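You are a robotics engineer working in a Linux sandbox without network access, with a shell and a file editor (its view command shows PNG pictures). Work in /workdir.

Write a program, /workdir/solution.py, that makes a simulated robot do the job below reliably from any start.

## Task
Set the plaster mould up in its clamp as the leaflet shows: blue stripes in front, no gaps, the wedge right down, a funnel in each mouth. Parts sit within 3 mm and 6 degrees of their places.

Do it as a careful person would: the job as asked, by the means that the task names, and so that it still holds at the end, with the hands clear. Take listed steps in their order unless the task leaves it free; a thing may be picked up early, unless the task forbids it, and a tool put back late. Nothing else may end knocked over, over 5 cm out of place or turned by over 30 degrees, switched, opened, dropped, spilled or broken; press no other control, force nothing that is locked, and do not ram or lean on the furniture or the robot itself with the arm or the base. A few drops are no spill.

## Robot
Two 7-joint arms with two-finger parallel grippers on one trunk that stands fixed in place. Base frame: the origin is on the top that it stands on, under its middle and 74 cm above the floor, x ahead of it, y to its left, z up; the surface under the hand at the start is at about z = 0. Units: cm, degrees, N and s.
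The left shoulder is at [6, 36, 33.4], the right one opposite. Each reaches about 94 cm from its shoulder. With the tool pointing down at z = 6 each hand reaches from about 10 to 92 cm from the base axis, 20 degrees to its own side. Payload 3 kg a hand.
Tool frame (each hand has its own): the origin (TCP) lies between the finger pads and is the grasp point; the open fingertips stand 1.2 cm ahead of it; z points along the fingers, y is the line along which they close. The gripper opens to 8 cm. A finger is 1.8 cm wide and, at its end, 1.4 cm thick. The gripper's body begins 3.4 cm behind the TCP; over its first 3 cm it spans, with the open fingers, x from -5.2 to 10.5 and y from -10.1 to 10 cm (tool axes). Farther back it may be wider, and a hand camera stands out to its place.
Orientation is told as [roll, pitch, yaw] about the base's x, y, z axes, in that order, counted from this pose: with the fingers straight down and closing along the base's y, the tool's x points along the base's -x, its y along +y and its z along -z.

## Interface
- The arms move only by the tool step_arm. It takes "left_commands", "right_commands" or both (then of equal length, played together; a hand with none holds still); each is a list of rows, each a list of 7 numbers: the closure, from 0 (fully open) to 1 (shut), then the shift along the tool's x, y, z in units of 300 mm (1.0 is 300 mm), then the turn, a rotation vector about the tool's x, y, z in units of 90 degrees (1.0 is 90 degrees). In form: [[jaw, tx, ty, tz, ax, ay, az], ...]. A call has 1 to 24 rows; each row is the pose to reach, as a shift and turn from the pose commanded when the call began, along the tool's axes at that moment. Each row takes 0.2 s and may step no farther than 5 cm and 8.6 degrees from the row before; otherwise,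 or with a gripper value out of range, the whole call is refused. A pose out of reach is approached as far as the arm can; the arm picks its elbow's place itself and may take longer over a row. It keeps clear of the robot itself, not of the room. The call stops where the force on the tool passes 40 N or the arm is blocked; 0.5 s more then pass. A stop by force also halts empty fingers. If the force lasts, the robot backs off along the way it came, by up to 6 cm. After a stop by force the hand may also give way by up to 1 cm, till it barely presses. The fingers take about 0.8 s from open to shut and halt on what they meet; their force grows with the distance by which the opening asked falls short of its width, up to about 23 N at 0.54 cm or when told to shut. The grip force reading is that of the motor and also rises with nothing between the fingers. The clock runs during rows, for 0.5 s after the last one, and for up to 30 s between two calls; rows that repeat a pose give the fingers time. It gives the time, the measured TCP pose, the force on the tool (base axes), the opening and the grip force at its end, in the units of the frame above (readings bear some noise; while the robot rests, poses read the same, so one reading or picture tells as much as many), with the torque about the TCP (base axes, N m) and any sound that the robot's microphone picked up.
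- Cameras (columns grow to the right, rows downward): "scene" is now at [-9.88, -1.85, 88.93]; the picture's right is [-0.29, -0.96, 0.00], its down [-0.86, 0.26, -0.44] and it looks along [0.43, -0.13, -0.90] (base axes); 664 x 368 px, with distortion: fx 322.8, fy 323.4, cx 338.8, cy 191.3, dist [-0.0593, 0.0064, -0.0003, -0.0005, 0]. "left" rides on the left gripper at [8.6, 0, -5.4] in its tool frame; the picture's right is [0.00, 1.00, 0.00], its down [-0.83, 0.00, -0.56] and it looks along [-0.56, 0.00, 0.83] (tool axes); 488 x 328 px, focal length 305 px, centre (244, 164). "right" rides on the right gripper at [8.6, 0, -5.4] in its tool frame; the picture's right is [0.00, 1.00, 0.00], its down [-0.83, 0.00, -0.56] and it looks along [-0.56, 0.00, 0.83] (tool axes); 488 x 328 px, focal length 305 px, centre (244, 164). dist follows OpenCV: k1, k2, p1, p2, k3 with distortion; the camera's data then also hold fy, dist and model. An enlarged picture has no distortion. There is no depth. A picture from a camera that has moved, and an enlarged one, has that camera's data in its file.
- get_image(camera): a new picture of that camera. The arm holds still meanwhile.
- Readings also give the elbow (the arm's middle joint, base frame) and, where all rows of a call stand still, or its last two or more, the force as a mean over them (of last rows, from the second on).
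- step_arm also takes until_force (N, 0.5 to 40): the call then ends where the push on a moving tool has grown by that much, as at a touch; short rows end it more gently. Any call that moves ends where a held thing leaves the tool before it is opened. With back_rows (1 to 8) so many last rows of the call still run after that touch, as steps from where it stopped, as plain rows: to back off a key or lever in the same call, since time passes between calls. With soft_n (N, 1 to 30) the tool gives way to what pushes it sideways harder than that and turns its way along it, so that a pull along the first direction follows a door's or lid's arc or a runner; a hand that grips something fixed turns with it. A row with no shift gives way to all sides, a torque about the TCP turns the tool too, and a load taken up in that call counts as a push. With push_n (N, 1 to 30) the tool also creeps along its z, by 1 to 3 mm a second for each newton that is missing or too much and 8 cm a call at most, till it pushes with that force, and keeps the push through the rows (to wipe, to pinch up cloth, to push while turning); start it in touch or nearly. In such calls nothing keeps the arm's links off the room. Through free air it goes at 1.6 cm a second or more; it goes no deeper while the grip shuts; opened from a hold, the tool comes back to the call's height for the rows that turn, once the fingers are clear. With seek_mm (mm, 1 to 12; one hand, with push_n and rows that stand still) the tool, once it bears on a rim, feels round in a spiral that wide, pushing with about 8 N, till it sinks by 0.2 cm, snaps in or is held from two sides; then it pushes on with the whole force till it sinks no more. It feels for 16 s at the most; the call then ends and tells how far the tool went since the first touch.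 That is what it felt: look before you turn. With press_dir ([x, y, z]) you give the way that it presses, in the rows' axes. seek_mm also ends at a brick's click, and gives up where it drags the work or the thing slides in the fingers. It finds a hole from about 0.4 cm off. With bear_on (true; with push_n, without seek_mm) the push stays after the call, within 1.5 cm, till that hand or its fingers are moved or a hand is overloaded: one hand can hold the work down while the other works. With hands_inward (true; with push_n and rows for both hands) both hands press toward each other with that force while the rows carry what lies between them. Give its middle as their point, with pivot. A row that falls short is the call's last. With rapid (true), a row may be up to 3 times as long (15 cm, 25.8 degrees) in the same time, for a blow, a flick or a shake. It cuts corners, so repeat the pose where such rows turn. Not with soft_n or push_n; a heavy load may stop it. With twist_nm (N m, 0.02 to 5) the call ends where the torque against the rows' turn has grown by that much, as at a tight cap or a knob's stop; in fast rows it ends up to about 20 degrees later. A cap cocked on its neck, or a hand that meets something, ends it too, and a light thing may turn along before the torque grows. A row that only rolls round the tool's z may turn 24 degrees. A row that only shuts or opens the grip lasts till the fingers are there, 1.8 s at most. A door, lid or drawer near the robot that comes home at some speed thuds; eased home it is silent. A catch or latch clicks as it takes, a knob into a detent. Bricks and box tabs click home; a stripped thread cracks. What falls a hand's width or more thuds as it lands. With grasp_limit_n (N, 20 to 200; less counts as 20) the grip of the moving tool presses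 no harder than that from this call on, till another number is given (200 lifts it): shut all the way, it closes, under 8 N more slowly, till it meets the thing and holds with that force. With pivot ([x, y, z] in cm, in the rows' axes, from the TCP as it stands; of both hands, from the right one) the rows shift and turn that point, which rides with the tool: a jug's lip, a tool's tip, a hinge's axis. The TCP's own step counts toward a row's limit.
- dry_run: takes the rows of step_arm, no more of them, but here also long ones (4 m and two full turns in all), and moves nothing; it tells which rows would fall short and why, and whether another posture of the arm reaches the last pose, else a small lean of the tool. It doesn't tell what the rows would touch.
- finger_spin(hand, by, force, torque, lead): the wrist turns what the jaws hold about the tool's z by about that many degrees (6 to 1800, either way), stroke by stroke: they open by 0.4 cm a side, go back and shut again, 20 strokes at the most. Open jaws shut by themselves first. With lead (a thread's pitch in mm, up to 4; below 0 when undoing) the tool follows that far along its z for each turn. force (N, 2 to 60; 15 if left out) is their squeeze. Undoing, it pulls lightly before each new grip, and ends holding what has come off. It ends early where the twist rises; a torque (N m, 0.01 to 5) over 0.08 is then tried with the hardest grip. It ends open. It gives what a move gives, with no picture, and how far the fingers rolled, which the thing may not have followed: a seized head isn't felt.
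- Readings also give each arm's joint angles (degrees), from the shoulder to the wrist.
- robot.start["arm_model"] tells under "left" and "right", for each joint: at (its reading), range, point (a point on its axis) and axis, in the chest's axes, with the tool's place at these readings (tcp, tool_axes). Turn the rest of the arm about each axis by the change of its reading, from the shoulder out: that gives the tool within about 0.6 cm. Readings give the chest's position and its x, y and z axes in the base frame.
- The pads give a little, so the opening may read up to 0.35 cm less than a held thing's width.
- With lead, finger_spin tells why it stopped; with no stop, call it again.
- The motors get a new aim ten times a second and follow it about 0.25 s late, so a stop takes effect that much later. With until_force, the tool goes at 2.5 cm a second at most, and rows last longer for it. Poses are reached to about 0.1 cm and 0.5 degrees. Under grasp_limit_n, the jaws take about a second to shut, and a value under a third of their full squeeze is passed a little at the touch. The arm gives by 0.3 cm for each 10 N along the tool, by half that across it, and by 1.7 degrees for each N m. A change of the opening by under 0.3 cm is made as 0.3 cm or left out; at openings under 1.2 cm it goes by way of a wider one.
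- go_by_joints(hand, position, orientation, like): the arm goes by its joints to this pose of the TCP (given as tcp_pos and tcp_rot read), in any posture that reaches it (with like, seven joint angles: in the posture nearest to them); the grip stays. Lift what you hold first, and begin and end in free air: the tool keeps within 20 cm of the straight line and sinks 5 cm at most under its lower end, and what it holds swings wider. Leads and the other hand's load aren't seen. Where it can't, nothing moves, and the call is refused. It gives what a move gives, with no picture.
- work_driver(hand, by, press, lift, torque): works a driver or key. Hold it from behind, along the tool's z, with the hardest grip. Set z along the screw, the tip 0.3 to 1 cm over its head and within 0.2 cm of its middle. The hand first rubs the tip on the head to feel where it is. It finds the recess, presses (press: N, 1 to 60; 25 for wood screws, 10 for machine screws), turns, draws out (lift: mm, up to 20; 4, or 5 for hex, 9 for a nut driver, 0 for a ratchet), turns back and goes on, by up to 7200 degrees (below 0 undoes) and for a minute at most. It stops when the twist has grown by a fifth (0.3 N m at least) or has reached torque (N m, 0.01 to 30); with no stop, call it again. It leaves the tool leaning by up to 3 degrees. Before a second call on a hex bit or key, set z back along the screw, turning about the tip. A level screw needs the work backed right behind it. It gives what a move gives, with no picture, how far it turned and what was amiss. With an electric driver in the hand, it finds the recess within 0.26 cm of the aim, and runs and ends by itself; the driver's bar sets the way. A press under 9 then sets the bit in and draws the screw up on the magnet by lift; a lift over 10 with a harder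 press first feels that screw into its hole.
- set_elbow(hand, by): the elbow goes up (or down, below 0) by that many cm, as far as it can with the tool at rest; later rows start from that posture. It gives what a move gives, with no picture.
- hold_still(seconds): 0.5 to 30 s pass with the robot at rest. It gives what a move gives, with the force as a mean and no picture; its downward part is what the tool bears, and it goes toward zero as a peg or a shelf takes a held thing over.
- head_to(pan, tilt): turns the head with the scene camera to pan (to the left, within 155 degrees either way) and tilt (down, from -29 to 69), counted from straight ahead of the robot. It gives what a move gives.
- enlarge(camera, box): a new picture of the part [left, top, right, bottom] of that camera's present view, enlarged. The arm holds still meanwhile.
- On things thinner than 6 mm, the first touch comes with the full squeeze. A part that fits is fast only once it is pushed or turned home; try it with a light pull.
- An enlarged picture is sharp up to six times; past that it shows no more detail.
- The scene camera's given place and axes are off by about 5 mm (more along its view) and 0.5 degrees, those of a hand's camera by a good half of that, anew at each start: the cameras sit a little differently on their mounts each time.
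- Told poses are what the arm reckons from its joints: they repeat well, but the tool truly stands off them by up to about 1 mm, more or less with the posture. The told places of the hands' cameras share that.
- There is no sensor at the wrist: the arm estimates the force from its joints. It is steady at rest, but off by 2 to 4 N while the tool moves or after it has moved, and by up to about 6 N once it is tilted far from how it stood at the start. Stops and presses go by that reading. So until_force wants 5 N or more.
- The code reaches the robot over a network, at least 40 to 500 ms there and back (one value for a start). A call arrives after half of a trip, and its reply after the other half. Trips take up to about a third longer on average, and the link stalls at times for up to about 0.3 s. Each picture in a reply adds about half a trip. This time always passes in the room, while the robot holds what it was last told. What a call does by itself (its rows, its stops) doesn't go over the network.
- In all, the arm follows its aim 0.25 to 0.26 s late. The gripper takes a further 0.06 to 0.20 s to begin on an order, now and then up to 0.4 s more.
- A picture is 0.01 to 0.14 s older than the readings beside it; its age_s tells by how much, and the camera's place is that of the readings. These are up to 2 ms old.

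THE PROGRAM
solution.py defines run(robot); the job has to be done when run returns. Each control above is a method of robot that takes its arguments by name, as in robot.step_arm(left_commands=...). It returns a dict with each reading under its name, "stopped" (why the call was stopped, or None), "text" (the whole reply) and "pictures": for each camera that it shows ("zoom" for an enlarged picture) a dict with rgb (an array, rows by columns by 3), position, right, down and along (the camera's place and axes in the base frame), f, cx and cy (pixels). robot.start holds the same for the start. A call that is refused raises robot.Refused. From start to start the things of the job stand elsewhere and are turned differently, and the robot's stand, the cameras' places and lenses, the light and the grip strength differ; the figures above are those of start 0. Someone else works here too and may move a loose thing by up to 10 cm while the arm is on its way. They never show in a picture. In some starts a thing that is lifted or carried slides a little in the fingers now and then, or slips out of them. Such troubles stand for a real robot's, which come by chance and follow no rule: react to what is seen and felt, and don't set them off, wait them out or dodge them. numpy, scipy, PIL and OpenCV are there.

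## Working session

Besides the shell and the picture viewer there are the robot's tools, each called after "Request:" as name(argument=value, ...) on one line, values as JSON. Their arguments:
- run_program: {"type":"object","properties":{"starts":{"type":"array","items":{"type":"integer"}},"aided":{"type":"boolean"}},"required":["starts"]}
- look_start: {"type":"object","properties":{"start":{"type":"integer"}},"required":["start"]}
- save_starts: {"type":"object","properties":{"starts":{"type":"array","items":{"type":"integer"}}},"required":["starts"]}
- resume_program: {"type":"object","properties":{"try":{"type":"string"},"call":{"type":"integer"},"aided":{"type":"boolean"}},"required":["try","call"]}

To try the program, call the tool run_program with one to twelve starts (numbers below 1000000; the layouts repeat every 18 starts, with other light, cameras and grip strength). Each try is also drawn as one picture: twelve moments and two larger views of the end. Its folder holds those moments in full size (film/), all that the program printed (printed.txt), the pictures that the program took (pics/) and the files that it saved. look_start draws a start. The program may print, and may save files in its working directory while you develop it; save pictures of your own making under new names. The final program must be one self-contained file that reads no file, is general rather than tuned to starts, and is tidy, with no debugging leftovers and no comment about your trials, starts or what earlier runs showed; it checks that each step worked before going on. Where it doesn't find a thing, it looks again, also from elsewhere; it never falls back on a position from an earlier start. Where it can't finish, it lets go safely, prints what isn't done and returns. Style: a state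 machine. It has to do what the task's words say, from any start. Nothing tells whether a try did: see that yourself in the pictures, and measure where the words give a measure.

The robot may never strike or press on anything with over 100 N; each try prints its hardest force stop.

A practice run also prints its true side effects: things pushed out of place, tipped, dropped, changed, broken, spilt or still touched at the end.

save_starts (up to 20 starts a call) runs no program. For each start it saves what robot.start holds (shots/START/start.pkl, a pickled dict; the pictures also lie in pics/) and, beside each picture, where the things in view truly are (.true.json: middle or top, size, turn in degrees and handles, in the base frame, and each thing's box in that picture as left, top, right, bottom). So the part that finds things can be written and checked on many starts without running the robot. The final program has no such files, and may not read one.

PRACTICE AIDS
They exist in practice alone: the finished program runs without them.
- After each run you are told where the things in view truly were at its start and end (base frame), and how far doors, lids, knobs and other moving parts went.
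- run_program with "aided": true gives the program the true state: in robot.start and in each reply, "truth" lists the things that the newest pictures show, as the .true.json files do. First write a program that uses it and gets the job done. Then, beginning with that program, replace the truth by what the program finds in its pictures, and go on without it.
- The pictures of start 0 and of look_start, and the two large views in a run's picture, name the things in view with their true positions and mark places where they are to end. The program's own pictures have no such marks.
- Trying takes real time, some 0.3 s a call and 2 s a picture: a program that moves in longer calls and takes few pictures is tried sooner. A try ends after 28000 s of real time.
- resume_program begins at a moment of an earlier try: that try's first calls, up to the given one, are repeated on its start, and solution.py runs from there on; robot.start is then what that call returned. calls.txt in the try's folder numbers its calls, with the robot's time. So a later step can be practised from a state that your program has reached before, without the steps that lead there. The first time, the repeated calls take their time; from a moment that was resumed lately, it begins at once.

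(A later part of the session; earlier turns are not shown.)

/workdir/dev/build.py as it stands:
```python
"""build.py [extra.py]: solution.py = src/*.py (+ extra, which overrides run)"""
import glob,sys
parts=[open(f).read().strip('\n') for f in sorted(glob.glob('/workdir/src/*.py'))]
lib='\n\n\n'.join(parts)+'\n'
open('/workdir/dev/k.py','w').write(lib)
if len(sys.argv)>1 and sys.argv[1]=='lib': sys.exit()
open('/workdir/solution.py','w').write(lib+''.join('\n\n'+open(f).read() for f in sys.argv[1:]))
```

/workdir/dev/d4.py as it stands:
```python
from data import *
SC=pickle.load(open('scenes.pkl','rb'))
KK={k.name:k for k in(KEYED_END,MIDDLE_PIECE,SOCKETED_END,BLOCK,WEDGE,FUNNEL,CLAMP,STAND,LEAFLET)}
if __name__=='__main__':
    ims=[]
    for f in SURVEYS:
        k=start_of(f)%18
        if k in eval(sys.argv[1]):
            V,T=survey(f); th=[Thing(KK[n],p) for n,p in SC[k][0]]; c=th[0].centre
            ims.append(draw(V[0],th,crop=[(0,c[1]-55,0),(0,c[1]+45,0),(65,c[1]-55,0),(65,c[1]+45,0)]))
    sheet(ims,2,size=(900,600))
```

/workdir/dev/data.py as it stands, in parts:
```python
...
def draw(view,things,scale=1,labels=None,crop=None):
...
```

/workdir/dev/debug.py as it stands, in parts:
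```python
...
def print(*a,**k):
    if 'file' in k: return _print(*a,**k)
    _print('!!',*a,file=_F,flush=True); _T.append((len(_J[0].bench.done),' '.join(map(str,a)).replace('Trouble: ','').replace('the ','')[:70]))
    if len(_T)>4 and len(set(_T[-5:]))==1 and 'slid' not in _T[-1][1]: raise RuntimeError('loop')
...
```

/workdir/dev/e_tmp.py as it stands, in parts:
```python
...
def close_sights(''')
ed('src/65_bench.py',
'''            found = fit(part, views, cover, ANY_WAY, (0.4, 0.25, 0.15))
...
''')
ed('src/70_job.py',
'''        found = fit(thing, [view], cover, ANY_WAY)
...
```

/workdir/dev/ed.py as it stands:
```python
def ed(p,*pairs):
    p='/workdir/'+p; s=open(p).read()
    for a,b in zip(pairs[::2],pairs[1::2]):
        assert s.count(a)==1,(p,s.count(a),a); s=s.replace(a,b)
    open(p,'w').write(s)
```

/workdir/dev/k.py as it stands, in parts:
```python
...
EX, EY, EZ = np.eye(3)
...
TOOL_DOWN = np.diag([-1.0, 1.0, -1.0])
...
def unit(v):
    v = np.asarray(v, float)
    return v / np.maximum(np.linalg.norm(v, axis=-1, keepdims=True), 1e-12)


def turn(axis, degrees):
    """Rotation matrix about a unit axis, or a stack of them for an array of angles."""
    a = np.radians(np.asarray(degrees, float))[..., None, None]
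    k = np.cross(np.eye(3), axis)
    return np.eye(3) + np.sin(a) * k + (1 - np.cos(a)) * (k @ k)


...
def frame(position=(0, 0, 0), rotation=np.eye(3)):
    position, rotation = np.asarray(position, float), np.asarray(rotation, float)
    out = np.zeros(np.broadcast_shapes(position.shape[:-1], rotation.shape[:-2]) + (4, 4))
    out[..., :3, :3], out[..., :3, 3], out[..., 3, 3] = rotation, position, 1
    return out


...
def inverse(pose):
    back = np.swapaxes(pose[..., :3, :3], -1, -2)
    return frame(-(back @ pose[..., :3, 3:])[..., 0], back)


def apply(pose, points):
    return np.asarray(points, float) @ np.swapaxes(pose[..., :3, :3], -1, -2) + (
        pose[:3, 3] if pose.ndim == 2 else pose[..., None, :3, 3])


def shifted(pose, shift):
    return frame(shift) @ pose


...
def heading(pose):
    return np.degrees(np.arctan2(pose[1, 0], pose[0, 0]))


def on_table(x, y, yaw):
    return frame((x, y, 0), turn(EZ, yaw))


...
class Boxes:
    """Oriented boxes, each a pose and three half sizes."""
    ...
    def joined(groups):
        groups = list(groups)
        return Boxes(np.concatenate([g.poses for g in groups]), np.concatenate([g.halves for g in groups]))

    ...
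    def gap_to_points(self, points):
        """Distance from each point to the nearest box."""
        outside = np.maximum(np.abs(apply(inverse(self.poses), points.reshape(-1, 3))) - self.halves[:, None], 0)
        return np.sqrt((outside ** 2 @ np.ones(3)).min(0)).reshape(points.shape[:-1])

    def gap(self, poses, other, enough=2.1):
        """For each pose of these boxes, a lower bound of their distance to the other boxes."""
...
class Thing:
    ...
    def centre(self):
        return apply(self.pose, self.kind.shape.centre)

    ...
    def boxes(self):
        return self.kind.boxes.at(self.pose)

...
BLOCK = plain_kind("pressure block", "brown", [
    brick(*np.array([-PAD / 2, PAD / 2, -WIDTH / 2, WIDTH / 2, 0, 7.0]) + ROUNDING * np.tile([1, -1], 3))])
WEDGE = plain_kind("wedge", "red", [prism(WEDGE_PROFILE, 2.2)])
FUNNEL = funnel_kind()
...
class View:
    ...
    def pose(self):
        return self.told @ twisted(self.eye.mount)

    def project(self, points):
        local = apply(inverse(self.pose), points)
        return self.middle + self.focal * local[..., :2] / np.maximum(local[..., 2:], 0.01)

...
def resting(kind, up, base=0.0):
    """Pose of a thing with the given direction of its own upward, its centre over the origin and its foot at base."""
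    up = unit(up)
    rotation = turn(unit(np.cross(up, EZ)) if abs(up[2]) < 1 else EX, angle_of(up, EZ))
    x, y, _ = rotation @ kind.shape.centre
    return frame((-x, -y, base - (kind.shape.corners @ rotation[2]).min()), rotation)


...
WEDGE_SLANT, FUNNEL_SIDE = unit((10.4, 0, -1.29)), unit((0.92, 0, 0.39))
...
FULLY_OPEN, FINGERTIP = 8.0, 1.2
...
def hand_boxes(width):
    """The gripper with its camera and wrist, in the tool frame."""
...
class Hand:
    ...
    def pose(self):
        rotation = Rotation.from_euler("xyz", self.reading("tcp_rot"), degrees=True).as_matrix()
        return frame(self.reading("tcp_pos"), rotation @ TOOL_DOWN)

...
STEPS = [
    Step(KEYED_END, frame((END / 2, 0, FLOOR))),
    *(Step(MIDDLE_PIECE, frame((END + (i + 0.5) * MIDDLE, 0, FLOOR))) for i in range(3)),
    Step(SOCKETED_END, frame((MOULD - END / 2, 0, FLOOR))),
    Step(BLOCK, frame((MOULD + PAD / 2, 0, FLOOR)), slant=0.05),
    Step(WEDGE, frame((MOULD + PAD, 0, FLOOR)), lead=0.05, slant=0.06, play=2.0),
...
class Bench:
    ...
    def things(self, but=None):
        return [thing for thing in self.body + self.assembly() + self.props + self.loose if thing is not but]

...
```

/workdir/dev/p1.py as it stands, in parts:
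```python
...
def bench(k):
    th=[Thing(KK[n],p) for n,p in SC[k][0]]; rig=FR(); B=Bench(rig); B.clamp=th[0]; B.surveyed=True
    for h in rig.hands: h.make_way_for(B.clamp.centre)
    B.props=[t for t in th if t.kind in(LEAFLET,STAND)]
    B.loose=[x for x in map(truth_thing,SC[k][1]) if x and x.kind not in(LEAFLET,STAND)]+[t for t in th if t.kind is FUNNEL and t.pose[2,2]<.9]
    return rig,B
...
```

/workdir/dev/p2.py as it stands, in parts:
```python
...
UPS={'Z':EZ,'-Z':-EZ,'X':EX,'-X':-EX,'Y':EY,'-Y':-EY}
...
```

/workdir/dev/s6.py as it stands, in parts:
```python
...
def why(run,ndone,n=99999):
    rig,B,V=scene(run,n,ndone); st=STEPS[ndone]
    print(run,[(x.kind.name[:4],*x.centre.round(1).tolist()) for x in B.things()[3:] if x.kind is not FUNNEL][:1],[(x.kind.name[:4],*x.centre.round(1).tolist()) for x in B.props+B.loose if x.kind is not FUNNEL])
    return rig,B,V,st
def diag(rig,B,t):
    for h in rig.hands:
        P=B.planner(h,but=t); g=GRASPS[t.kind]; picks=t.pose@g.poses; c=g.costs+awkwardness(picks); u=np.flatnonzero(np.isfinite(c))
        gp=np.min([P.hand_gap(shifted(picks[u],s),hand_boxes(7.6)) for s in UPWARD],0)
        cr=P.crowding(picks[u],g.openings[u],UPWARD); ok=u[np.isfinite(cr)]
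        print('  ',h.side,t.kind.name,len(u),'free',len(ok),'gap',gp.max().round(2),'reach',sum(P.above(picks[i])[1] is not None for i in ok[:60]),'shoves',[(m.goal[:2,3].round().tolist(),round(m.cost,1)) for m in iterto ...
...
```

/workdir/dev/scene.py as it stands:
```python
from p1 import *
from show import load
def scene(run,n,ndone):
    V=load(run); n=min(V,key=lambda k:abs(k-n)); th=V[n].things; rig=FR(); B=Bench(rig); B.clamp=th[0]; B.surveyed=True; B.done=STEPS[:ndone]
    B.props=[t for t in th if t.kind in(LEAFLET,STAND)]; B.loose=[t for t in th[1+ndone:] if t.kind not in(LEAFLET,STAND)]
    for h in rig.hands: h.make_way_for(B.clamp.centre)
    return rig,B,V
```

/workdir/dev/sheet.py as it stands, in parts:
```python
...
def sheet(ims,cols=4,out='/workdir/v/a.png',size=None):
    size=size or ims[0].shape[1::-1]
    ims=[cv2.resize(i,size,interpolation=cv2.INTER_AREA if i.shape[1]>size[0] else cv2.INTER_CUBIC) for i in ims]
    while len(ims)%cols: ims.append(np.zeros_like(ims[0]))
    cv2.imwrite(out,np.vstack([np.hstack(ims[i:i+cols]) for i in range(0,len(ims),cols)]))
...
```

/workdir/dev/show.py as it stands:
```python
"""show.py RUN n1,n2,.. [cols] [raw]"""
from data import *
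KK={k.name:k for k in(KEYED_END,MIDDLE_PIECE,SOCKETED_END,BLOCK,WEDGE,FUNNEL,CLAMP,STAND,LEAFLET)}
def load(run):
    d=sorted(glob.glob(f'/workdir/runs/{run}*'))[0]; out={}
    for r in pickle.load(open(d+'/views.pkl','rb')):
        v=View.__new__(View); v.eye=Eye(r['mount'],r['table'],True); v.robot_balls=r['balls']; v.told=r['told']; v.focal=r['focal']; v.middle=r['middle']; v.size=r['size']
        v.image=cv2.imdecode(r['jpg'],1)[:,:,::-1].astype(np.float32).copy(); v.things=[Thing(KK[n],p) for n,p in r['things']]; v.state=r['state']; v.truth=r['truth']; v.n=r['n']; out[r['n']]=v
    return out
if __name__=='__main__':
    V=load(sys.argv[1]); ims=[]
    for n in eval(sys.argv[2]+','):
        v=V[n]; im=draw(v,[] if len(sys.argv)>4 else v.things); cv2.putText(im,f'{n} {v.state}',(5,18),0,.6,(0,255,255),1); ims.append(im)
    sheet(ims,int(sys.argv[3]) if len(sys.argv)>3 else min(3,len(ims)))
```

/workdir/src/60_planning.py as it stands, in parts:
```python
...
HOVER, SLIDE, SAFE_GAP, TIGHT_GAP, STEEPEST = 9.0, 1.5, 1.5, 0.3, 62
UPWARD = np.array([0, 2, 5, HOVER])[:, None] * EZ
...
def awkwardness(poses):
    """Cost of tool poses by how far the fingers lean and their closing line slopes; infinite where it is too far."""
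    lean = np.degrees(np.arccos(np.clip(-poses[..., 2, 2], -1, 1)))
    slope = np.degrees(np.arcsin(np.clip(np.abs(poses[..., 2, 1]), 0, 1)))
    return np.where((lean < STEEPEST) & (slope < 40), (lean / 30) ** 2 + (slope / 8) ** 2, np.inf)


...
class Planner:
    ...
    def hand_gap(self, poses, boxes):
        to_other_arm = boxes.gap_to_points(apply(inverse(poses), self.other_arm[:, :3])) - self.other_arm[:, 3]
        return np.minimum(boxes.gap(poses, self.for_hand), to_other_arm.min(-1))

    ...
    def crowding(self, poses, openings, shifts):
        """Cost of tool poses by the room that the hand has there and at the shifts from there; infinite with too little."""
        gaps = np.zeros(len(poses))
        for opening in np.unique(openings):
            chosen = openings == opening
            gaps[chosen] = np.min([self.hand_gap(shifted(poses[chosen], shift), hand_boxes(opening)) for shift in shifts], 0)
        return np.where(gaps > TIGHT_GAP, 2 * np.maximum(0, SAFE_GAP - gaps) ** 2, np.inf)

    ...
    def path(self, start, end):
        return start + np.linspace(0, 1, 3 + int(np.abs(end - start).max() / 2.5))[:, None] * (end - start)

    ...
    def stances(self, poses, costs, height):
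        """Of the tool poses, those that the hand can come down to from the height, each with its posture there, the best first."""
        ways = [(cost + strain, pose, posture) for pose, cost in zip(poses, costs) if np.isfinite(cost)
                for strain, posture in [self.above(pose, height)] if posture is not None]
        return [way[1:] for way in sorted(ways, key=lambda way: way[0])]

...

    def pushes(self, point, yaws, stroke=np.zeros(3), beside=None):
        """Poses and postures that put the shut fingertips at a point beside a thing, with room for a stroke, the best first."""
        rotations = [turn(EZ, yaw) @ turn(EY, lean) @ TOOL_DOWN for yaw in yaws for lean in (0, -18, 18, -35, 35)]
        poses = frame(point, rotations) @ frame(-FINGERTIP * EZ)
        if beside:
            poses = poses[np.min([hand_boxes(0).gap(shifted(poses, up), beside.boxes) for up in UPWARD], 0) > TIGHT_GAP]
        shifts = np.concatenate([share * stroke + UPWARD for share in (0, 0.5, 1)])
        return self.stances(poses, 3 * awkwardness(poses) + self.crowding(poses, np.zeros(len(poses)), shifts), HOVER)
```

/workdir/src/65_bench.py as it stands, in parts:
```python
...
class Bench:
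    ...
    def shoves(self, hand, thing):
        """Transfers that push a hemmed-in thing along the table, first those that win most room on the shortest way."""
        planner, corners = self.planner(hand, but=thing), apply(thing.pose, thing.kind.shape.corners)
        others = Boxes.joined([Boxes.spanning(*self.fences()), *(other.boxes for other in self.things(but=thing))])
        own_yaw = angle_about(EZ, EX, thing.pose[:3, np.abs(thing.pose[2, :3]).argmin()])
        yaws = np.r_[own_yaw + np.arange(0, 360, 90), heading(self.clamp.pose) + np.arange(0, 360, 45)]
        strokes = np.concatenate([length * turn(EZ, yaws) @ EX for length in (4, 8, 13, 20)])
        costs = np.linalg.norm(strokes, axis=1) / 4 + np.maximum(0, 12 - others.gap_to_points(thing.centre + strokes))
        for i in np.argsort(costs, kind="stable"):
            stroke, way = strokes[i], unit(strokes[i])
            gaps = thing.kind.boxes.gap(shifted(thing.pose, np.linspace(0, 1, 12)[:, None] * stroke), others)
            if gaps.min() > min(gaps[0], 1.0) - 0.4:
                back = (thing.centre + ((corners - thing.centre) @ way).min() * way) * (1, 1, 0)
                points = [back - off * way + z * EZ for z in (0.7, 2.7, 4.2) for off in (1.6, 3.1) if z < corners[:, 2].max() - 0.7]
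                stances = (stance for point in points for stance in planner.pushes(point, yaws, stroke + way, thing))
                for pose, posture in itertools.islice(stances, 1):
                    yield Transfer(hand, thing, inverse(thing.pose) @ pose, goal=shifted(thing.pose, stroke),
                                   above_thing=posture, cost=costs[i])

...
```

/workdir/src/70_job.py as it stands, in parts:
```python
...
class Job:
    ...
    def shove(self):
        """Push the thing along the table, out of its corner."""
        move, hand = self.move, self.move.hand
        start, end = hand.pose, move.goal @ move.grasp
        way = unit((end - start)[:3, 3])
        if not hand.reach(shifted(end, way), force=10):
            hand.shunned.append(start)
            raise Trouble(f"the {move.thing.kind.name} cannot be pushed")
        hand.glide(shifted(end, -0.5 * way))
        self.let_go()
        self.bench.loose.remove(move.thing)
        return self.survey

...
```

```bash
cd /workdir/dev && cat > s7.py <<'E'
from s6 import *
rig,B,V,st=why('030_start93',5)
print(B.clamp.pose[:3,3], heading(B.clamp.pose))
for t in B.props: print(t.kind.name,(inverse(B.clamp.pose)@t.pose)[:3,3].round(1),round(heading(inverse(B.clamp.pose)@t.pose)))
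for t in B.loose:
    if t.kind is BLOCK:
        diag(rig,B,t); print((inverse(B.clamp.pose)@t.pose).round(2))
v=[v for v in V.values() if v.size[0]>1000][-1]; im=draw(v,B.props+B.loose); x,y=v.project(B.clamp.centre[None])[0].astype(int)
sheet([cv2.resize(im[max(0,y-260):y+260,max(0,x-400):x+400],(800,520))],1)
E
python3 s7.py; cat p2.py
```

```text
030_start93 [('clam', 39.5, -11.1, 3.9)] [('leaf', 61.1, -6.4, 13.6), ('funn', 27.6, -11.7, 1.1), ('wedg', 27.5, -21.4, 5.7), ('pres', 47.3, -13.6, 1.0)]
[39.55  0.65  0.06] -90.10685355044998
leaflet [ 7.2 14.2 -0.1] 2
funnel stand [ 12.4 -11.9  -0.1] 179
   left pressure block 1272 free 0 gap -1.79 reach 0 shoves []
   right pressure block 1272 free 0 gap -1.79 reach 0 shoves []
[[-0.    0.33  0.94 10.89]
 [ 0.02 -0.94  0.33  6.59]
 [ 1.    0.02 -0.01  1.  ]
 [ 0.    0.    0.    1.  ]]
# random drop scenes: offline plan sequences
from p1 import *
import pickle
UPS={'Z':EZ,'-Z':-EZ,'X':EX,'-X':-EX,'Y':EY,'-Y':-EY}
def make(seed):
    r=np.random.default_rng(seed); k=r.choice(sorted(SC)); rig,B=bench(k)
    n=r.choice(len(STEPS),p=np.array([2,1,1,1,2,2,2,.5,.5,.5,.5])/13)
    for st in STEPS[:n]:
        B.loose.remove([t for t in B.loose if t.kind is st.kind][0]); B.done.append(st)
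    st=STEPS[n]; t=[t for t in B.loose if t.kind is st.kind][0]; g=B.placed(st).centre
    others=Boxes.joined(o.boxes for o in B.things(but=t))
    while True:
        if st.kind is FUNNEL: name=r.choice(['-Z','side']); up=-EZ if name=='-Z' else FUNNEL_SIDE
        else:
            name=r.choice(list(UPS),p=[.15,.1,.22,.23,.15,.15]); up=UPS[name]
            if st.kind is WEDGE and name=='Z': continue
            if st.kind is WEDGE and name=='-X': up=-WEDGE_SLANT
        p=(g+r.normal(0,7,3)) if r.random()<.5 else t.centre+r.random()*(g-t.centre)+r.normal(0,5,3)
        if p[0]<0: continue
        for base in (0,):
            pose=on_table(p[0],p[1],r.uniform(0,360))@resting(st.kind,up,base)
            if st.kind.boxes.gap(pose,others)[0]>0.1: t.pose=pose; return k,rig,B,st,t,name
def case(seed):
    k,rig,B,st,t0,name=make(seed); T=time.time()
    loc=apply(inverse(B.clamp.pose),t0.centre).round().astype(int)
    line=f'{seed:3d} L{k} {st.kind.name[:4]}{STEPS.index(st)} {name} at{loc[:2]} '; ok=False
    for n in range(7):
        res=B.plan(rig.hands,[t0],st)
        if not res: break
        t=res.thing
        line+=f'[{"" if t is t0 else t.kind.name[:4]}{res.hand.side[0].upper()}{res.cost:.0f}'+(' push' if not res.width else '' if res.final else f' t{turns_lacking(t.kind,res.goal)}')+']'
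        if res.final: ok=True; break
        t.pose=res.goal
    return ok,line+(' ok' if ok else ' FAIL')+f' {time.time()-T:.0f}s'
if __name__=='__main__':
    from multiprocessing import Pool
    n=0;bad=[]; seeds=eval(sys.argv[1])
    with Pool(2) as p:
        for s,(ok,l) in zip(seeds,p.imap(case,seeds)):
            print(l,flush=True)
            if not ok: bad.append(s)
    print('failed',bad)
```

View /workdir/dev/v/a.png

```text
The path /workdir/dev/v/a.png does not exist. Please provide a valid path.
```

```bash
cd /workdir/dev && grep -n "def sheet" -A8 show.py; ls -la ../v | tail -5
```

```text
-rw-r--r-- 1 agent agent 2654342 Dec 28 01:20 d_34_0.png
-rw-r--r-- 1 agent agent 2675502 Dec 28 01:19 d_4_0.png
-rw-r--r-- 1 agent agent 3702747 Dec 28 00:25 m0.png
-rw-r--r-- 1 agent agent 3915080 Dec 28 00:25 m1.png
-rw-r--r-- 1 agent agent 3860961 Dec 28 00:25 m2.png
```

View /workdir/v/a.png

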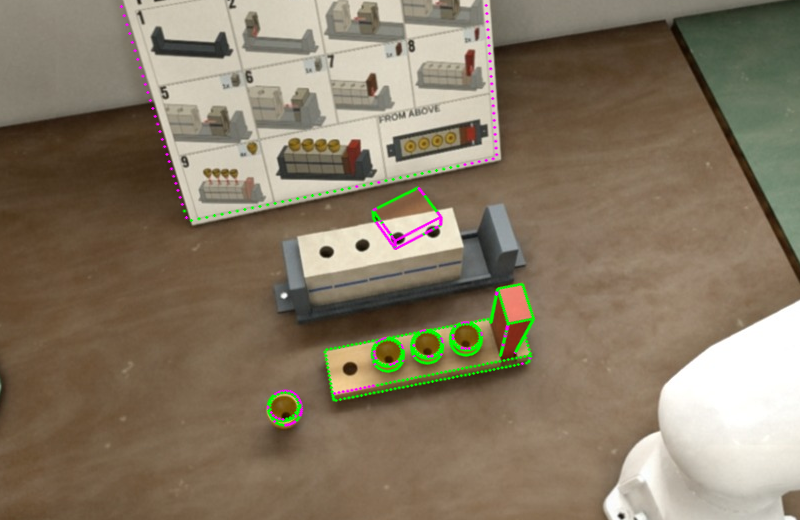

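```bash
cd /workdir && sed -n 478,506p runs/030_start93/log.txt | cut -c1-200; echo; sed -n 186,201p runs/030_start115/log.txt | cut -c1-200;  sed -n 322,337p runs/030_start115/log.txt | cut -c1-200
```

```text
    agreement pressure block 0.80
  #399 t721 go_b l 2.0  p[52.37, -4.08, 15.45] r[0.0, -1.6, -139.7] F[-0.5, 2.0, -0.2] w7.59  q[36, 24, 5, 113, -1, 43, -99] 
  #401 look F[-0.6  2.  -0.3] p[52.37 -4.09 15.45]
    identify pressure block margin inf
    agreement pressure block 0.88
   pressu[ 6.93 10.09 -0.07][ 0.1 -0.1 84.7] 
== choose #401
  2s step5 left pressu[ 6.93 10.09 -0.07][ 0.1 -0.1 84.7] final[ 40. -19.] cost7.1 grasp[0.5 0.  6.8] z[ 0.  0. -1.] x[-1.  0.  0.]
== approach #401
  #402 t726 go_b l 0.0  p[50.13, -6.39, 15.86] r[-0.1, 0.2, -5.2] F[1.6, 0.8, -0.8] w7.59  q[50, 24, -7, 113, 4, 43, 36] 
  #403 t727 step l [0 0 0]  p[50.09, -6.42, 15.87] r[0.0, 0.2, -5.3] F[1.9, 1.6, -1.1] w7.59   
  #404 t728 step l [-0.02 -0.01 -0.  ] {'until_force': 8} p[50.07, -6.45, 15.85] r[0.4, -0.4, -5.3] F[0.9, 1.5, -0.2] w7.59   
  #406 look F[ 1.   1.4 -0.1] p[50.08 -6.44 15.85]
  #407 t734 step l [ 0.02 -0.03  8.98] {'until_force': 8} p[50.12, -6.45, 6.83] r[-0.1, -0.2, -5.3] F[0.9, 0.9, -0.6] w7.59   
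  #409 look F[ 0.9  0.8 -0.6] p[50.12 -6.45  6.86]
  #410 t735 step l [-0.04  0.03 -0.01] {'until_force': 8} p[50.2, -6.44, 6.89] r[0.0, 0.2, -5.3] F[2.3, 1.4, -1.4] w7.59   
   pressu[ 6.91 10.15 -0.06][ 0.1 -0.1 84.7] 
== grip #410
  #411 t737 step l [0 0 0]  p[50.19, -6.41, 6.87] r[0.3, 0.2, -5.8] F[1.5, -0.1, -0.5] w5.55   
  #412 t739 step l [ 0.01  0.01 -2.5 ] {'until_force': 15} p[50.22, -6.38, 9.39] r[0.4, 0.2, -5.8] F[0.2, -0.3, -1.9] w5.55   
== carry #412
  #414 look F[ 0.4 -0.3 -1.9] p[50.23 -6.38  9.38]
   hold d [-0.01 -0.01 -0.05] [ 0.   0.4 -0.1] 
  #415 t744 step l [ 1.33 -0.05 -0.53]  p[48.86, -6.33, 9.95] r[-0.1, 0.2, -33.6] F[0.3, 1.3, -0.6] w5.55   
  #416 t747 step l [ -4.27 -10.19  -6.86]  p[46.76, -17.15, 16.69] r[0.1, 0.2, -61.3] F[1.0, 0.9, -0.6] w0.0 stopped in row 14 (left hand): the held thing left the tool; the commanded pose is now the 
  #418 look F[ 0.9  0.7 -0.1] p[ 46.77 -17.16  16.7 ]
   hold d [0. 0. 0.] [0. 0. 0.] 
!! Trouble: the pressure block slipped from the jaws.
== recover #418

  #140 t293 step l [-0.71  0.01  8.9 ] {'until_force': 8} p[48.59, 4.25, 5.82] r[0.1, 5.1, 43.6] F[0.0, -0.5, -0.7] w7.59   
  #142 look F[ 0.  -0.5 -0.8] p[48.58  4.25  5.82]
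  #143 t295 step l [-0.06  0.03  0.06] {'until_force': 8} p[48.57, 4.23, 5.71] r[-0.3, 5.4, 44.1] F[-0.1, -0.5, -0.9] w7.59   
   middle[-3.23  8.78 -0.05][  0.1   0.2 133.8] 
== grip #143
  #144 t298 step l [0 0 0]  p[48.57, 4.25, 5.71] r[-0.3, 5.4, 44.0] F[0.3, -0.8, -0.9] w5.6   
  #145 t299 step l [ 0.24 -0.01 -2.49] {'until_force': 15} p[48.53, 4.28, 8.24] r[-0.3, 5.4, 44.1] F[0.2, -1.3, -3.9] w5.6   
== carry #145
  #147 look F[ 0.2 -1.3 -3.9] p[48.53  4.29  8.21]
   hold d [-0.03  0.04 -0.05] [-0. -0. -0.] 
  #148 t305 step l [ 1.51 -0.13 -2.73]  p[47.69, 3.31, 11.13] r[-0.9, 3.8, -4.4] F[0.9, -0.3, -2.5] w5.6   
  #149 t307 step l [  1.51 -11.79  -6.85]  p[47.56, 0.53, 11.01] r[-1.1, 3.2, -16.6] F[1.8, 0.2, 0.3] w0.0 stopped in row 4 (left hand): the held thing left the tool; the commanded pose is now the mea
  #151 look F[2.2 0.4 0.3] p[47.56  0.53 11.  ]
   hold d [0. 0. 0.] [0. 0. 0.] 
!! Trouble: the middle mould piece slipped from the jaws.
== recover #151
  #249 t543 step r [ 0.08 -0.2   9.  ] {'until_force': 8} p[44.48, 21.1, 6.99] r[0.1, -0.5, 180.0] F[-1.6, 1.4, -0.1] w7.59   
  #251 look F[-1.5  1.4 -0.2] p[44.48 21.09  6.98]
  #252 t545 step r [ 0.02 -0.04  0.03] {'until_force': 8} p[44.52, 21.21, 6.98] r[0.7, -0.1, 180.0] F[-1.4, 1.5, -0.1] w7.59   
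   middle[-20.38   4.49   0.04][-0.2  0.2 89.8] 
== grip #252
  #253 t547 step r [0 0 0]  p[44.54, 21.19, 6.99] r[0.6, -0.1, 180.0] F[-1.6, 0.9, 0.4] w5.6   
  #254 t549 step r [-0.    0.03 -2.5 ] {'until_force': 15} p[44.5, 21.11, 9.46] r[0.7, -0.1, 180.0] F[0.1, 2.1, -2.1] w5.6   
== carry #254
  #256 look F[ 0.1  2.1 -2. ] p[44.5  21.11  9.45]
   hold d [ 0.03 -0.06 -0.05] [ 0.  0. -0.] 
  #257 t555 step r [-4.02  4.21 -0.6 ]  p[40.53, 16.97, 10.15] r[0.3, 0.5, 150.5] F[-0.6, 0.4, -1.9] w5.6   
  #258 t557 step r [ 7.04  5.43 -3.85]  p[42.83, 13.05, 10.03] r[0.3, 0.5, 131.0] F[0.1, 1.4, 0.2] w0.91 stopped in row 9 (right hand): the held thing left the tool; the commanded pose is now the meas
  #260 look F[0.1 1.9 0. ] p[42.8  13.07 10.03]
   hold d [0. 0. 0.] [0. 0. 0.] 
!! Trouble: the middle mould piece slipped from the jaws.
== recover #260
```

```bash
cd /workdir && sed -n 430,562p runs/030_start115/log.txt | grep -v "agreement\|identify\|look F\|funnel\|^==" | cut -c1-210 | head -70
```

```text
  21s step3 left middle[8.71 6.52 2.78][ 90.    0.  -96.3] SHOVE[47.  5.] cost7.6 grasp[-0.37  1.04 -3.06] z[ 0.31 -0.95 -0.03] x[ 0.95  0.31 -0.1 ]
  #333 t700 go_b l 0.0  p[47.49, -0.71, 14.65] r[0.1, -1.8, -107.7] F[-0.9, -0.7, 0.1] w7.59  q[36, 17, 6, 127, 0, 36, -67] 
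  #336 t708 go_b l 2.0  p[44.56, -7.22, 14.68] r[0.0, -1.7, 59.6] F[1.4, 0.3, -0.5] w7.59  q[70, 22, -22, 120, 10, 40, 101] 
   middle[0.98 7.31 2.78][90.1 -0.3 83.4] 
  29s step3 left middle[0.98 7.31 2.78][90.1 -0.3 83.4] SHOVE[48. 13.] cost7.6 grasp[ 0.37  1.06 10.86] z[-0.31 -0.95  0.04] x[-0.94  0.31  0.11]
  #339 t720 go_b l 0.0  p[45.85, -11.13, 12.83] r[0.0, 18.0, 0.1] F[0.4, 0.5, -0.7] w7.59  q[36, 34, 12, 101, 8, 59, 42] 
  #340 t722 step l [0 0 0]  p[45.84, -11.14, 12.84] r[-0.1, 18.0, 0.1] F[0.2, 0.3, -0.7] w0.0   
  #341 t723 step l [-0.05  0.01 -0.02] {'until_force': 8} p[46.0, -11.08, 12.83] r[0.0, 18.0, 0.2] F[-0.2, -0.5, -0.7] w0.0   
  #344 t729 step l [-2.73 -0.02  8.57] {'until_force': 8} p[45.94, -11.13, 3.84] r[-0.1, 18.0, 0.1] F[1.0, -0.8, 1.4] w0.0   
  #347 t732 step l [-0.   -0.    0.01] {'until_force': 8} p[45.93, -11.12, 3.85] r[0.0, 18.0, 0.1] F[1.1, -0.9, 1.4] w0.0   
   middle[0.98 7.34 2.78][90.1 -0.3 83.4] 
  #348 t735 step l [-1.49 13.9  -0.48] {'until_force': 10} p[46.55, -5.32, 3.92] r[0.2, 18.0, 0.3] F[0.4, 1.1, -0.6] w0.0 stopped in row 12 (left hand): the force on the tool changed by as much as was asked; th
!! Trouble: the middle mould piece cannot be pushed.
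  #350 t743 step l [  4.38   0.02 -13.48] {'until_force': 15} p[46.5, -5.37, 18.06] r[0.1, 18.0, 0.2] F[-0.6, 0.8, -1.4] w0.0   
  #351 t745 step l [0 0 0]  p[46.5, -5.36, 18.04] r[0.1, 18.0, 0.2] F[-0.5, 0.7, -1.4] w8.01   
  #352 t746 step r [0 0 0]  p[40.68, -43.77, 58.92] r[-1.6, -4.8, 7.5] F[-0.8, 1.9, -0.4] w7.98   
  #353 t749 go_b l 0.0  p[40.35, 26.89, 58.92] r[1.5, -4.7, -35.2] F[0.7, -1.9, -1.8] w8.01  q[15, -35, 0, 115, 0, 95, -20] 
  #354 t751 go_b r 0.0  p[40.38, -26.75, 58.96] r[-1.8, -4.8, 35.1] F[0.3, 1.5, -0.5] w7.98  q[15, -35, 0, 115, 0, 95, -20] 
  #367 t761 go_b r 0.0  p[40.74, -43.79, 58.9] r[-1.7, -4.5, 7.4] F[-0.6, 3.3, -0.2] w7.98  q[-12, -35, 0, 115, 0, 95, -20] 
  #368 t763 go_b l 1.0  p[32.96, 8.31, 34.79] r[0.1, 32.3, -45.0] F[1.6, 0.9, 1.3] w8.01  q[30, -8, 15, 123, 2, 97, -1] 
  #371 t768 go_b l 1.0  p[41.07, 42.13, 58.96] r[1.7, -4.4, -9.9] F[0.9, 1.0, 0.4] w8.01  q[-9, -35, 0, 115, 0, 95, -19] 
  #372 t770 go_b r 1.0  p[33.01, -11.49, 34.76] r[-0.3, 32.2, 45.0] F[0.6, -0.3, -0.7] w7.98  q[29, -12, 13, 127, 0, 97, -4] 
  #375 t774 go_b r 0.0  p[34.02, -37.54, 34.85] r[-0.1, 32.3, 0.1] F[0.3, 1.1, 0.9] w7.98  q[1, -26, -3, 141, -2, 98, -1] 
   leafle[ 7.88 15.65  0.12][ 0.6 -0.3 -0.4]
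   socket[-24.15 -10.87   0.05][ 0.1 -0.1 -6.6]
   pressu[26.58 10.72 -0.06][ -0.    0.  163.5]
   wedge[34.16 -8.65  0.49][-0.  -0.   2.5]
   middle[-4.18  5.87  2.78][90.   0.  97.2]
  19s step3 left middle[-4.18  5.87  2.78][90.   0.  97.2] SHOVE[43. 25.] cost5.0 grasp[ 0.37  1.04 10.95] z[-0.31 -0.95 -0.04] x[-0.94  0.31 -0.12]
  #378 t796 go_b r 1.0  p[40.72, -43.74, 58.95] r[-1.7, -4.8, 7.6] F[-0.6, 1.3, -0.3] w7.98  q[-12, -35, 0, 115, 0, 95, -20] 
  #379 t800 go_b l 2.0  p[45.4, 4.57, 14.72] r[-0.2, -1.9, -82.5] F[1.5, -0.2, -0.3] w8.01  q[36, 10, 3, 138, 2, 31, -46] 
  #382 t806 go_b l 0.0  p[49.25, 2.04, 14.86] r[0.0, -1.8, -165.3] F[1.4, 0.7, -0.9] w8.01  q[31, 16, 7, 127, -1, 38, -127] 
   middle[-4.23  5.96  2.82][89.8  0.4 96.5] 
  27s step3 left middle[-4.23  5.96  2.82][89.8  0.4 96.5] SHOVE[43. 25.] cost5.0 grasp[ 0.36  0.97 10.95] z[-0.3  -0.95 -0.04] x[-0.95  0.3  -0.11]
  #385 t822 go_b l 2.0  p[47.04, -5.9, 12.85] r[0.0, 17.8, 0.1] F[1.0, 1.2, 0.1] w8.01  q[42, 29, 0, 108, 14, 57, 34] 
  #386 t824 step l [0 0 0]  p[47.04, -5.89, 12.83] r[0.0, 17.8, 0.1] F[0.9, 1.1, 0.1] w0.0   
  #387 t825 step l [ 0.01 -0.03 -0.01] {'until_force': 8} p[47.04, -5.89, 12.82] r[0.2, 18.3, 0.1] F[0.9, 0.8, -0.1] w0.0   
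  #390 t831 step l [-2.75 -0.05  8.56] {'until_force': 8} p[46.95, -5.99, 3.85] r[0.0, 17.8, 0.1] F[1.3, 0.3, 2.0] w0.0   
  #393 t834 step l [-0.04  0.04  0.01] {'until_force': 8} p[46.94, -5.97, 3.86] r[0.0, 17.8, 0.1] F[1.4, 0.3, 1.9] w0.0   
   middle[-4.22  5.9   2.82][89.8  0.4 96.5] 
  #394 t835 step l [ 2.19 20.91  0.72] {'until_force': 10} p[46.81, -4.19, 3.9] r[0.1, 18.0, 0.4] F[1.0, 0.7, 0.0] w0.0 stopped in row 3 (left hand): the force on the tool changed by as much as was asked; the c
!! Trouble: the middle mould piece cannot be pushed.
  #396 t844 step l [  4.38   0.   -13.5 ] {'until_force': 15} p[46.81, -4.19, 18.03] r[0.0, 18.0, 0.4] F[1.0, 0.0, -1.9] w0.0   
  #397 t845 step l [0 0 0]  p[46.81, -4.2, 18.02] r[0.0, 18.0, 0.4] F[1.0, 0.2, -1.8] w8.01   
  #398 t846 step r [0 0 0]  p[40.72, -43.74, 58.95] r[-1.7, -4.8, 7.6] F[-0.5, 1.1, -0.3] w7.98   
  #399 t850 go_b l 0.0  p[40.42, 26.79, 58.94] r[1.6, -4.7, -34.8] F[0.5, -1.7, 0.0] w8.01  q[15, -35, 0, 115, 0, 95, -20] 
  #400 t852 go_b r 0.0  p[40.4, -26.71, 58.92] r[-1.9, -4.8, 35.2] F[-0.7, 1.4, 0.8] w7.98  q[15, -35, 0, 115, 0, 95, -20] 
  #413 t862 go_b r 0.0  p[40.75, -43.85, 58.88] r[-1.5, -4.6, 7.7] F[-0.5, 1.5, 0.2] w7.98  q[-12, -35, 0, 115, 0, 95, -20] 
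  #414 t864 go_b l 0.0  p[34.59, 13.39, 34.83] r[-0.1, 32.2, -45.1] F[0.5, 1.3, 0.5] w8.01  q[44, -12, -4, 127, -3, 97, -4] 
  #417 t868 go_b l 0.0  p[41.05, 42.23, 58.93] r[1.5, -4.8, -10.1] F[1.5, -1.2, -0.7] w8.01  q[-10, -35, 0, 115, 0, 95, -20] 
  #418 t871 go_b r 1.0  p[35.46, -8.51, 34.87] r[0.0, 32.1, -0.1] F[-0.4, 1.0, -0.6] w7.98  q[23, -10, 11, 125, 19, 92, 29] 
  #421 t875 go_b r 0.0  p[35.47, -32.54, 34.81] r[0.0, 32.2, -0.1] F[0.4, 2.2, 1.1] w7.98  q[6, -24, -1, 139, 2, 97, 5] 
   leafle[ 7.88 15.65  0.12][ 0.6 -0.3 -0.4]
   socket[-24.15 -10.87   0.05][ 0.1 -0.1 -6.6]
   pressu[26.58 10.72 -0.06][ -0.    0.  163.5]
   wedge[34.16 -8.65  0.49][-0.  -0.   2.5]
   middle[-4.22  5.9   2.82][89.8  0.4 96.5]
  35s step3 left middle[-4.22  5.9   2.82][89.8  0.4 96.5] SHOVE[43. 25.] cost5.0 grasp[-0.02  2.53 10.92] z[ 0.01 -1.   -0.  ] x[-0.99 -0.01 -0.11]
  #424 t890 go_b r 0.0  p[40.78, -43.75, 58.93] r[-1.5, -4.6, 7.6] F[-0.2, 2.1, -0.6] w7.98  q[-12, -35, 0, 115, 0, 95, -20] 
  #425 t893 go_b l 3.0  p[46.71, 4.41, 14.65] r[0.2, -1.8, -103.8] F[1.1, 1.3, -0.1] w8.01  q[39, 12, -2, 135, 4, 32, -69] 
  #428 t899 go_b l 3.0  p[49.0, 0.47, 14.72] r[0.0, -1.9, 154.6] F[0.4, 0.1, -0.3] w8.01  q[36, 18, 4, 124, -1, 40, -165] 
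   middle[-5.16  5.65  2.83][89.8  0.7 99.4] 
  38s step3 left middle[-5.16  5.65  2.83][89.8  0.7 99.4] SHOVE[43. 19.] cost4.7 grasp[-0.03  2.52 10.92] z[ 0.01 -1.   -0.  ] x[1.   0.01 0.  ]
  #431 t911 go_b l 0.0  p[46.98, -4.95, 14.44] r[0.0, 0.1, -170.5] F[0.1, 0.0, -0.4] w8.01  q[53, 21, -8, 121, 4, 38, -128] 
  #432 t913 step l [0 0 0]  p[46.97, -4.94, 14.43] r[0.0, 0.0, -170.6] F[0.4, -0.3, -0.5] w0.0   
  #433 t914 step l [-0.08 -0.04  0.03] {'until_force': 8} p[46.85, -4.93, 14.42] r[0.0, 0.0, -170.6] F[0.7, -0.6, -0.2] w0.0   
  #436 t920 step l [ 0.05 -0.    8.9 ] {'until_force': 8} p[46.96, -4.93, 5.48] r[0.0, 0.1, -170.1] F[0.9, -0.3, 1.7] w0.0   
  #439 t923 step l [ 0.04 -0.01  0.09] {'until_force': 8} p[46.97, -4.94, 5.34] r[0.0, 0.0, -170.6] F[-0.2, -0.5, 1.8] w0.0   
   middle[-5.18  5.64  2.83][89.8  0.7 99.4] 
  #440 t929 step l [ -0.12 -14.04  -0.06] {'until_force': 10} p[44.5, 8.91, 5.41] r[0.0, 0.0, -170.6] F[0.1, -2.9, 0.3] w0.0   
```

```bash
cd /workdir/dev && cat p1.py | head -40; cat > p3.py <<'E'
# drops behind the clamp: offline plan sequences
from p2 import *
import p2
def make(seed):
    r=np.random.default_rng(seed+5000); k=r.choice(sorted(SC)); rig,B=bench(k)
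    n=r.choice(len(STEPS),p=np.array([2,1,1,1,2,2,1,.3,.3,.2,.2])/11)
    for st in STEPS[:n]:
        B.loose.remove([t for t in B.loose if t.kind is st.kind][0]); B.done.append(st)
    st=STEPS[n]; t=[t for t in B.loose if t.kind is st.kind][0]
    others=Boxes.joined(o.boxes for o in B.things(but=t))
    while True:
        if st.kind is FUNNEL: name=r.choice(['-Z','side']); up=-EZ if name=='-Z' else FUNNEL_SIDE
        else:
            name=r.choice(list(UPS),p=[.15,.1,.22,.23,.15,.15]); up=UPS[name]
            if st.kind is WEDGE and name=='Z': continue
            if st.kind is WEDGE and name=='-X': up=-WEDGE_SLANT
        p=apply(B.clamp.pose,(r.uniform(-4,28),r.uniform(5,13),0))
        pose=on_table(p[0],p[1],r.uniform(0,360))@resting(st.kind,up,0)
        if st.kind.boxes.gap(pose,others)[0]>0.1: t.pose=pose; return k,rig,B,st,t,name
p2.make=make
if __name__=='__main__':
    from multiprocessing import Pool
    bad=[]; seeds=eval(sys.argv[1])
    with Pool(2) as p:
        for s,(ok,l) in zip(seeds,p.imap(case,seeds)):
            print(l,flush=True)
            if not ok: bad.append(s)
    print('failed',bad)
E
cd .. && python3 dev/build.py lib && cd dev && (timeout 3000 python3 p3.py "range(40)" > /tmp/p3_before.txt 2>&1 &) ; sleep 560; cat /tmp/p3_before.txt
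```

```text
from data import *
from d4 import SC,KK
class FH:
    def __init__(s,rig,side): s.rig,s.side,s.chain,s.angles,s.shunned,s.aside=rig,side,CH[side],ASIDE,[],ASIDE; s.eye=Eye(); s.base=Thing(ARM_BASE,frame((*s.chain.shoulder[:2],0)))
    make_way_for=Hand.make_way_for; balks_at=Hand.balks_at; refused=[]
    def shuns(s,p): return False
    @property
    def pose(s): return s.chain.tool_pose(s.angles)
    @property
    def other(s): return next(h for h in s.rig.hands if h is not s)
class FR:
    def __init__(s): s.hands=[FH(s,h) for h in HANDS]
def bench(k):
    th=[Thing(KK[n],p) for n,p in SC[k][0]]; rig=FR(); B=Bench(rig); B.clamp=th[0]; B.surveyed=True
    for h in rig.hands: h.make_way_for(B.clamp.centre)
    B.props=[t for t in th if t.kind in(LEAFLET,STAND)]
    B.loose=[x for x in map(truth_thing,SC[k][1]) if x and x.kind not in(LEAFLET,STAND)]+[t for t in th if t.kind is FUNNEL and t.pose[2,2]<.9]
    return rig,B
def lean(T): return np.degrees(np.arccos(-T[2,2].clip(-1,1)))
def one(k):
    rig,B=bench(k); line=f'{k:2d} '; t0=time.time()
    for st in STEPS:
        for n in range(4):
            c=[t for t in B.loose if t.kind is st.kind]; ly=[t for t in c if t.pose[2,2]<.9]
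            res=B.plan(rig.hands,ly or c,st)
            if not res: line+=f'{st.kind.name[:2]}--NONE{c[0].centre.round().astype(int)} '; t=c[0]; break
            t=res.thing; h=res.hand
            if distance(res.goal,B.placed(st).pose)<7.1 and t.kind is st.kind:
                if res.cost>5 or n: line+=f'{st.kind.name[:2]}{h.side[0].upper()}{res.cost:.1f}/{lean(t.pose@res.grasp):.0f} '
                break
            line+=f'[{t.kind.name[:2]}{h.side[0].upper()}{res.cost:.1f}/{lean(t.pose@res.grasp):.0f} {t.centre[:2].round().astype(int)}->{res.goal[:2,3].round().astype(int)}]'; t.pose=res.goal
        B.loose.remove(t if t.kind is st.kind else c[0]); B.done.append(st)
    return line+f'{time.time()-t0:.0f}s'
if __name__=='__main__':
    from multiprocessing import Pool
    with Pool(2) as p:
        for r in p.imap(one,eval(sys.argv[1]) if len(sys.argv)>1 else sorted(SC)): print(r,flush=True)
  0 L6 midd2 Y at[-3  6] [R8 t0][R2] ok 9s
  1 L1 pres5 Y at[25  5] [L5 push][R8 t0][R5] ok 34s
  2 L9 pres5 Y at[24  8] [L4 push][R13 t0][wedgR12 t1][R13] ok 160s
  3 L3 keye0 X at[-4  9]  FAIL 7s
  4 L0 sock4 -Z at[-1  8] [R26 t2][L19 t1][R9 t0][L3] ok 91s
  5 L13 sock4 -Z at[17 10] [R24 t2][L21 t1][L11] ok 56s
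  6 L3 midd3 Y at[15 10]  FAIL 3s
  7 L7 keye0 -Z at[18 10] [R25 t1][R8 t0][R2] ok 24s
  8 L11 midd1 Z at[ 1 10] [L1] ok 0s
  9 L5 pres5 Z at[23 11] [L5] ok 1s
 10 L3 keye0 -Z at[ 0 10] [R28 t2][R22 t1][R13 t0][R3] ok 70s
 11 L1 midd2 -Z at[28  5] [R27 t2][R24 t1][R18] ok 58s
 12 L3 funn10 side at[4 9]  FAIL 19s
 13 L3 pres5 Z at[25  8] [L8] ok 1s
 14 L6 pres5 Z at[ 8 10] [R3 t0][R5] ok 17s
 15 L16 keye0 -Z at[10  8] [L22 t1][L9 t0][L2] ok 28s
 16 L9 funn8 -Z at[24  9]  FAIL 18s
 17 L0 wedg6 -Z at[5 7] [R27 t2][L12 t1][L11] ok 56s
 18 L6 midd3 -Z at[2 9] [R28 t1][R8 t0][R2] ok 29s
 19 L4 midd1 X at[23 10] [R8 push][R10 t0][R3] ok 15s
 20 L7 keye0 -Y at[10  9] [R17 t1][R8 t0][R4] ok 49s
 21 L5 sock4 -Z at[19  8] [L27 t2][L21 t1][L11] ok 59s
 22 L2 midd3 Y at[26  8] [L5 push][L8 t0][presR3 t0][L1] ok 109s
 23 L2 midd2 -Z at[27  6] [L24 t1][R13 t0][R2] ok 22s
 24 L0 midd2 Z at[13  7] [L1] ok 0s
 25 L14 pres5 -Z at[12  8] [L9 push][wedgR8 t1][L6] ok 99s
 26 L0 keye0 Z at[ 3 11] [L5] ok 1s
 27 L8 midd3 Z at[0 8] [L2] ok 0s
 28 L9 wedg6 -Z at[4 9]  FAIL 4s
```

```bash
cd /workdir && cp -r src /tmp/src_before && cd dev && cat > /tmp/e1.py <<'E'
import sys; sys.path.insert(0,'/workdir/dev')
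from ed import ed
ed('src/60_planning.py',
'''    def pushes(self, point, yaws, stroke=np.zeros(3), beside=None):
        """Poses and postures that put the shut fingertips at a point beside a thing, with room for a stroke, the best first."""
        rotations = [turn(EZ, yaw) @ turn(EY, lean) @ TOOL_DOWN for yaw in yaws for lean in (0, -18, 18, -35, 35)]
        poses = frame(point, rotations) @ frame(-FINGERTIP * EZ)
        if beside:
            poses = poses[np.min([hand_boxes(0).gap(shifted(poses, up), beside.boxes) for up in UPWARD], 0) > TIGHT_GAP]
        shifts = np.concatenate([share * stroke + UPWARD for share in (0, 0.5, 1)])
        return self.stances(poses, 3 * awkwardness(poses) + self.crowding(poses, np.zeros(len(poses)), shifts), HOVER)
''',
'''    def pushes(self, point, yaws, stroke=np.zeros(3), beside=None):
        """Poses and postures that put the shut fingertips at a point beside a thing, with room for a stroke, the best first."""
        rotations = [turn(EZ, yaw) @ turn(EY, lean) @ TOOL_DOWN for yaw in yaws for lean in range(-36, 37, 9)]
        poses, shifts = frame(point, rotations) @ frame(-FINGERTIP * EZ), np.linspace(0, 1, 3)[:, None] * stroke
        for shift in shifts:
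            poses = poses[self.hand_gap(shifted(poses, shift), hand_boxes(0)) > TIGHT_GAP]
        for up in UPWARD if beside else ():
            poses = poses[hand_boxes(0).gap(shifted(poses, up), beside.boxes) > TIGHT_GAP]
        costs = 3 * awkwardness(poses) + self.crowding(poses, np.zeros(len(poses)), np.concatenate(shifts[:, None] + UPWARD))
        best = np.argsort(costs)[:40]
        return self.stances(poses[best], costs[best], HOVER)
''')
ed('src/65_bench.py',
'''        """Transfers that push a hemmed-in thing along the table, first those that win most room on the shortest way."""''',
'''        """Transfers that push a hemmed-in thing along the table, first those that lead to open room on the shortest way."""''',
'''        costs = np.linalg.norm(strokes, axis=1) / 4 + np.maximum(0, 12 - others.gap_to_points(thing.centre + strokes))
''',
'''        beyond = np.arange(0, 30, 2)
        room = others.gap_to_points(thing.centre + strokes[:, None] + beyond[:, None] * unit(strokes)[:, None])
        lack = np.maximum(0, 12 - np.where(np.minimum.accumulate(room, 1) > 1, room, 0))
        costs = np.linalg.norm(strokes, axis=1) / 5 + (beyond / 4 + 1.5 * lack).min(1)
''',
'''                points = [back - off * way + z * EZ for z in (0.7, 2.7, 4.2) for off in (1.6, 3.1) if z < corners[:, 2].max() - 0.7]
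''',
'''                points = [back - off * way + np.cross(side * EZ, way) + z * EZ for side in (0, -1, 1)
                          for z in (0.7, 2.7, 4.2) for off in (1.6, 3.1) if z < corners[:, 2].max() - 0.7]
''')
ed('src/70_job.py','shifted(end, way), force=10)','shifted(end, way), force=18)')
E
cd /workdir && python3 /tmp/e1.py && python3 dev/build.py lib; sleep 240; tail -13 /tmp/p3_before.txt
```

```text
 28 L9 wedg6 -Z at[4 9]  FAIL 4s
 29 L7 sock4 X at[ 9 10] [L7 push][L7 push] FAIL 43s
 30 L9 keye0 -Z at[-2  9] [R27 t2][R27 t1][R19 t1][R21 t0][R8] ok 115s
 31 L14 wedg6 -X at[9 7]  FAIL 8s
 32 L16 midd3 X at[20 10] [L8 t0][L1] ok 7s
 33 L16 funn8 -Z at[-1  7] [L33 t2][L25 t1][R9 t1][R8] ok 104s
 34 L0 keye0 -Y at[ 8 10] [L11 t0][R2] ok 7s
 35 L9 sock4 -X at[28  7] [R18 t1][L9 t0][L4] ok 40s
 36 L3 funn7 -Z at[26 10] [R32 t2][R25 t1][L11] ok 89s
 37 L6 keye0 Z at[28  6] [R3 t0][R4] ok 18s
 38 L2 wedg6 -Y at[-2  6] [L5 push][R15] ok 17s
 39 L16 sock4 Z at[-3 11] [L5] ok 1s
failed [3, 6, 12, 16, 28, 29, 31]
```

```bash
cd /workdir/dev && timeout 570 python3 p3.py "[3,6,12,16,28,29,31,1,2,19,22,25,38]"; python3 s7.py | tail -8 | head -3
```

```text
  3 L3 keye0 X at[-4  9]  FAIL 6s
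  6 L3 midd3 Y at[15 10]  FAIL 4s
 12 L3 funn10 side at[4 9]  FAIL 22s
 16 L9 funn8 -Z at[24  9] [L4 push][R25 t1][L13] ok 82s
 28 L9 wedg6 -Z at[4 9]  FAIL 9s
 29 L7 sock4 X at[ 9 10] [L10 push][L10 push] FAIL 46s
 31 L14 wedg6 -X at[9 7]  FAIL 8s
  1 L1 pres5 Y at[25  5] [L4 push][R8 t0][R5] ok 29s
  2 L9 pres5 Y at[24  8] [L3 push][R13 t0][wedgR12 t1][R13] ok 139s
 19 L4 midd1 X at[23 10] [R9 push][R11] ok 6s
 22 L2 midd3 Y at[26  8] [L4 push][L17 t1][L11 t0][presR3 t0][L1] ok 127s
 25 L14 pres5 -Z at[12  8] [L6 push][wedgR8 t1][L6] ok 94s
 38 L2 wedg6 -Y at[-2  6] [L4 push][L16 t1][L13] ok 23s
failed [3, 6, 12, 28, 29, 31]
leaflet [ 7.2 14.2 -0.1] 2
funnel stand [ 12.4 -11.9  -0.1] 179
   left pressure block 1272 free 0 gap -1.79 reach 0 shoves []
```

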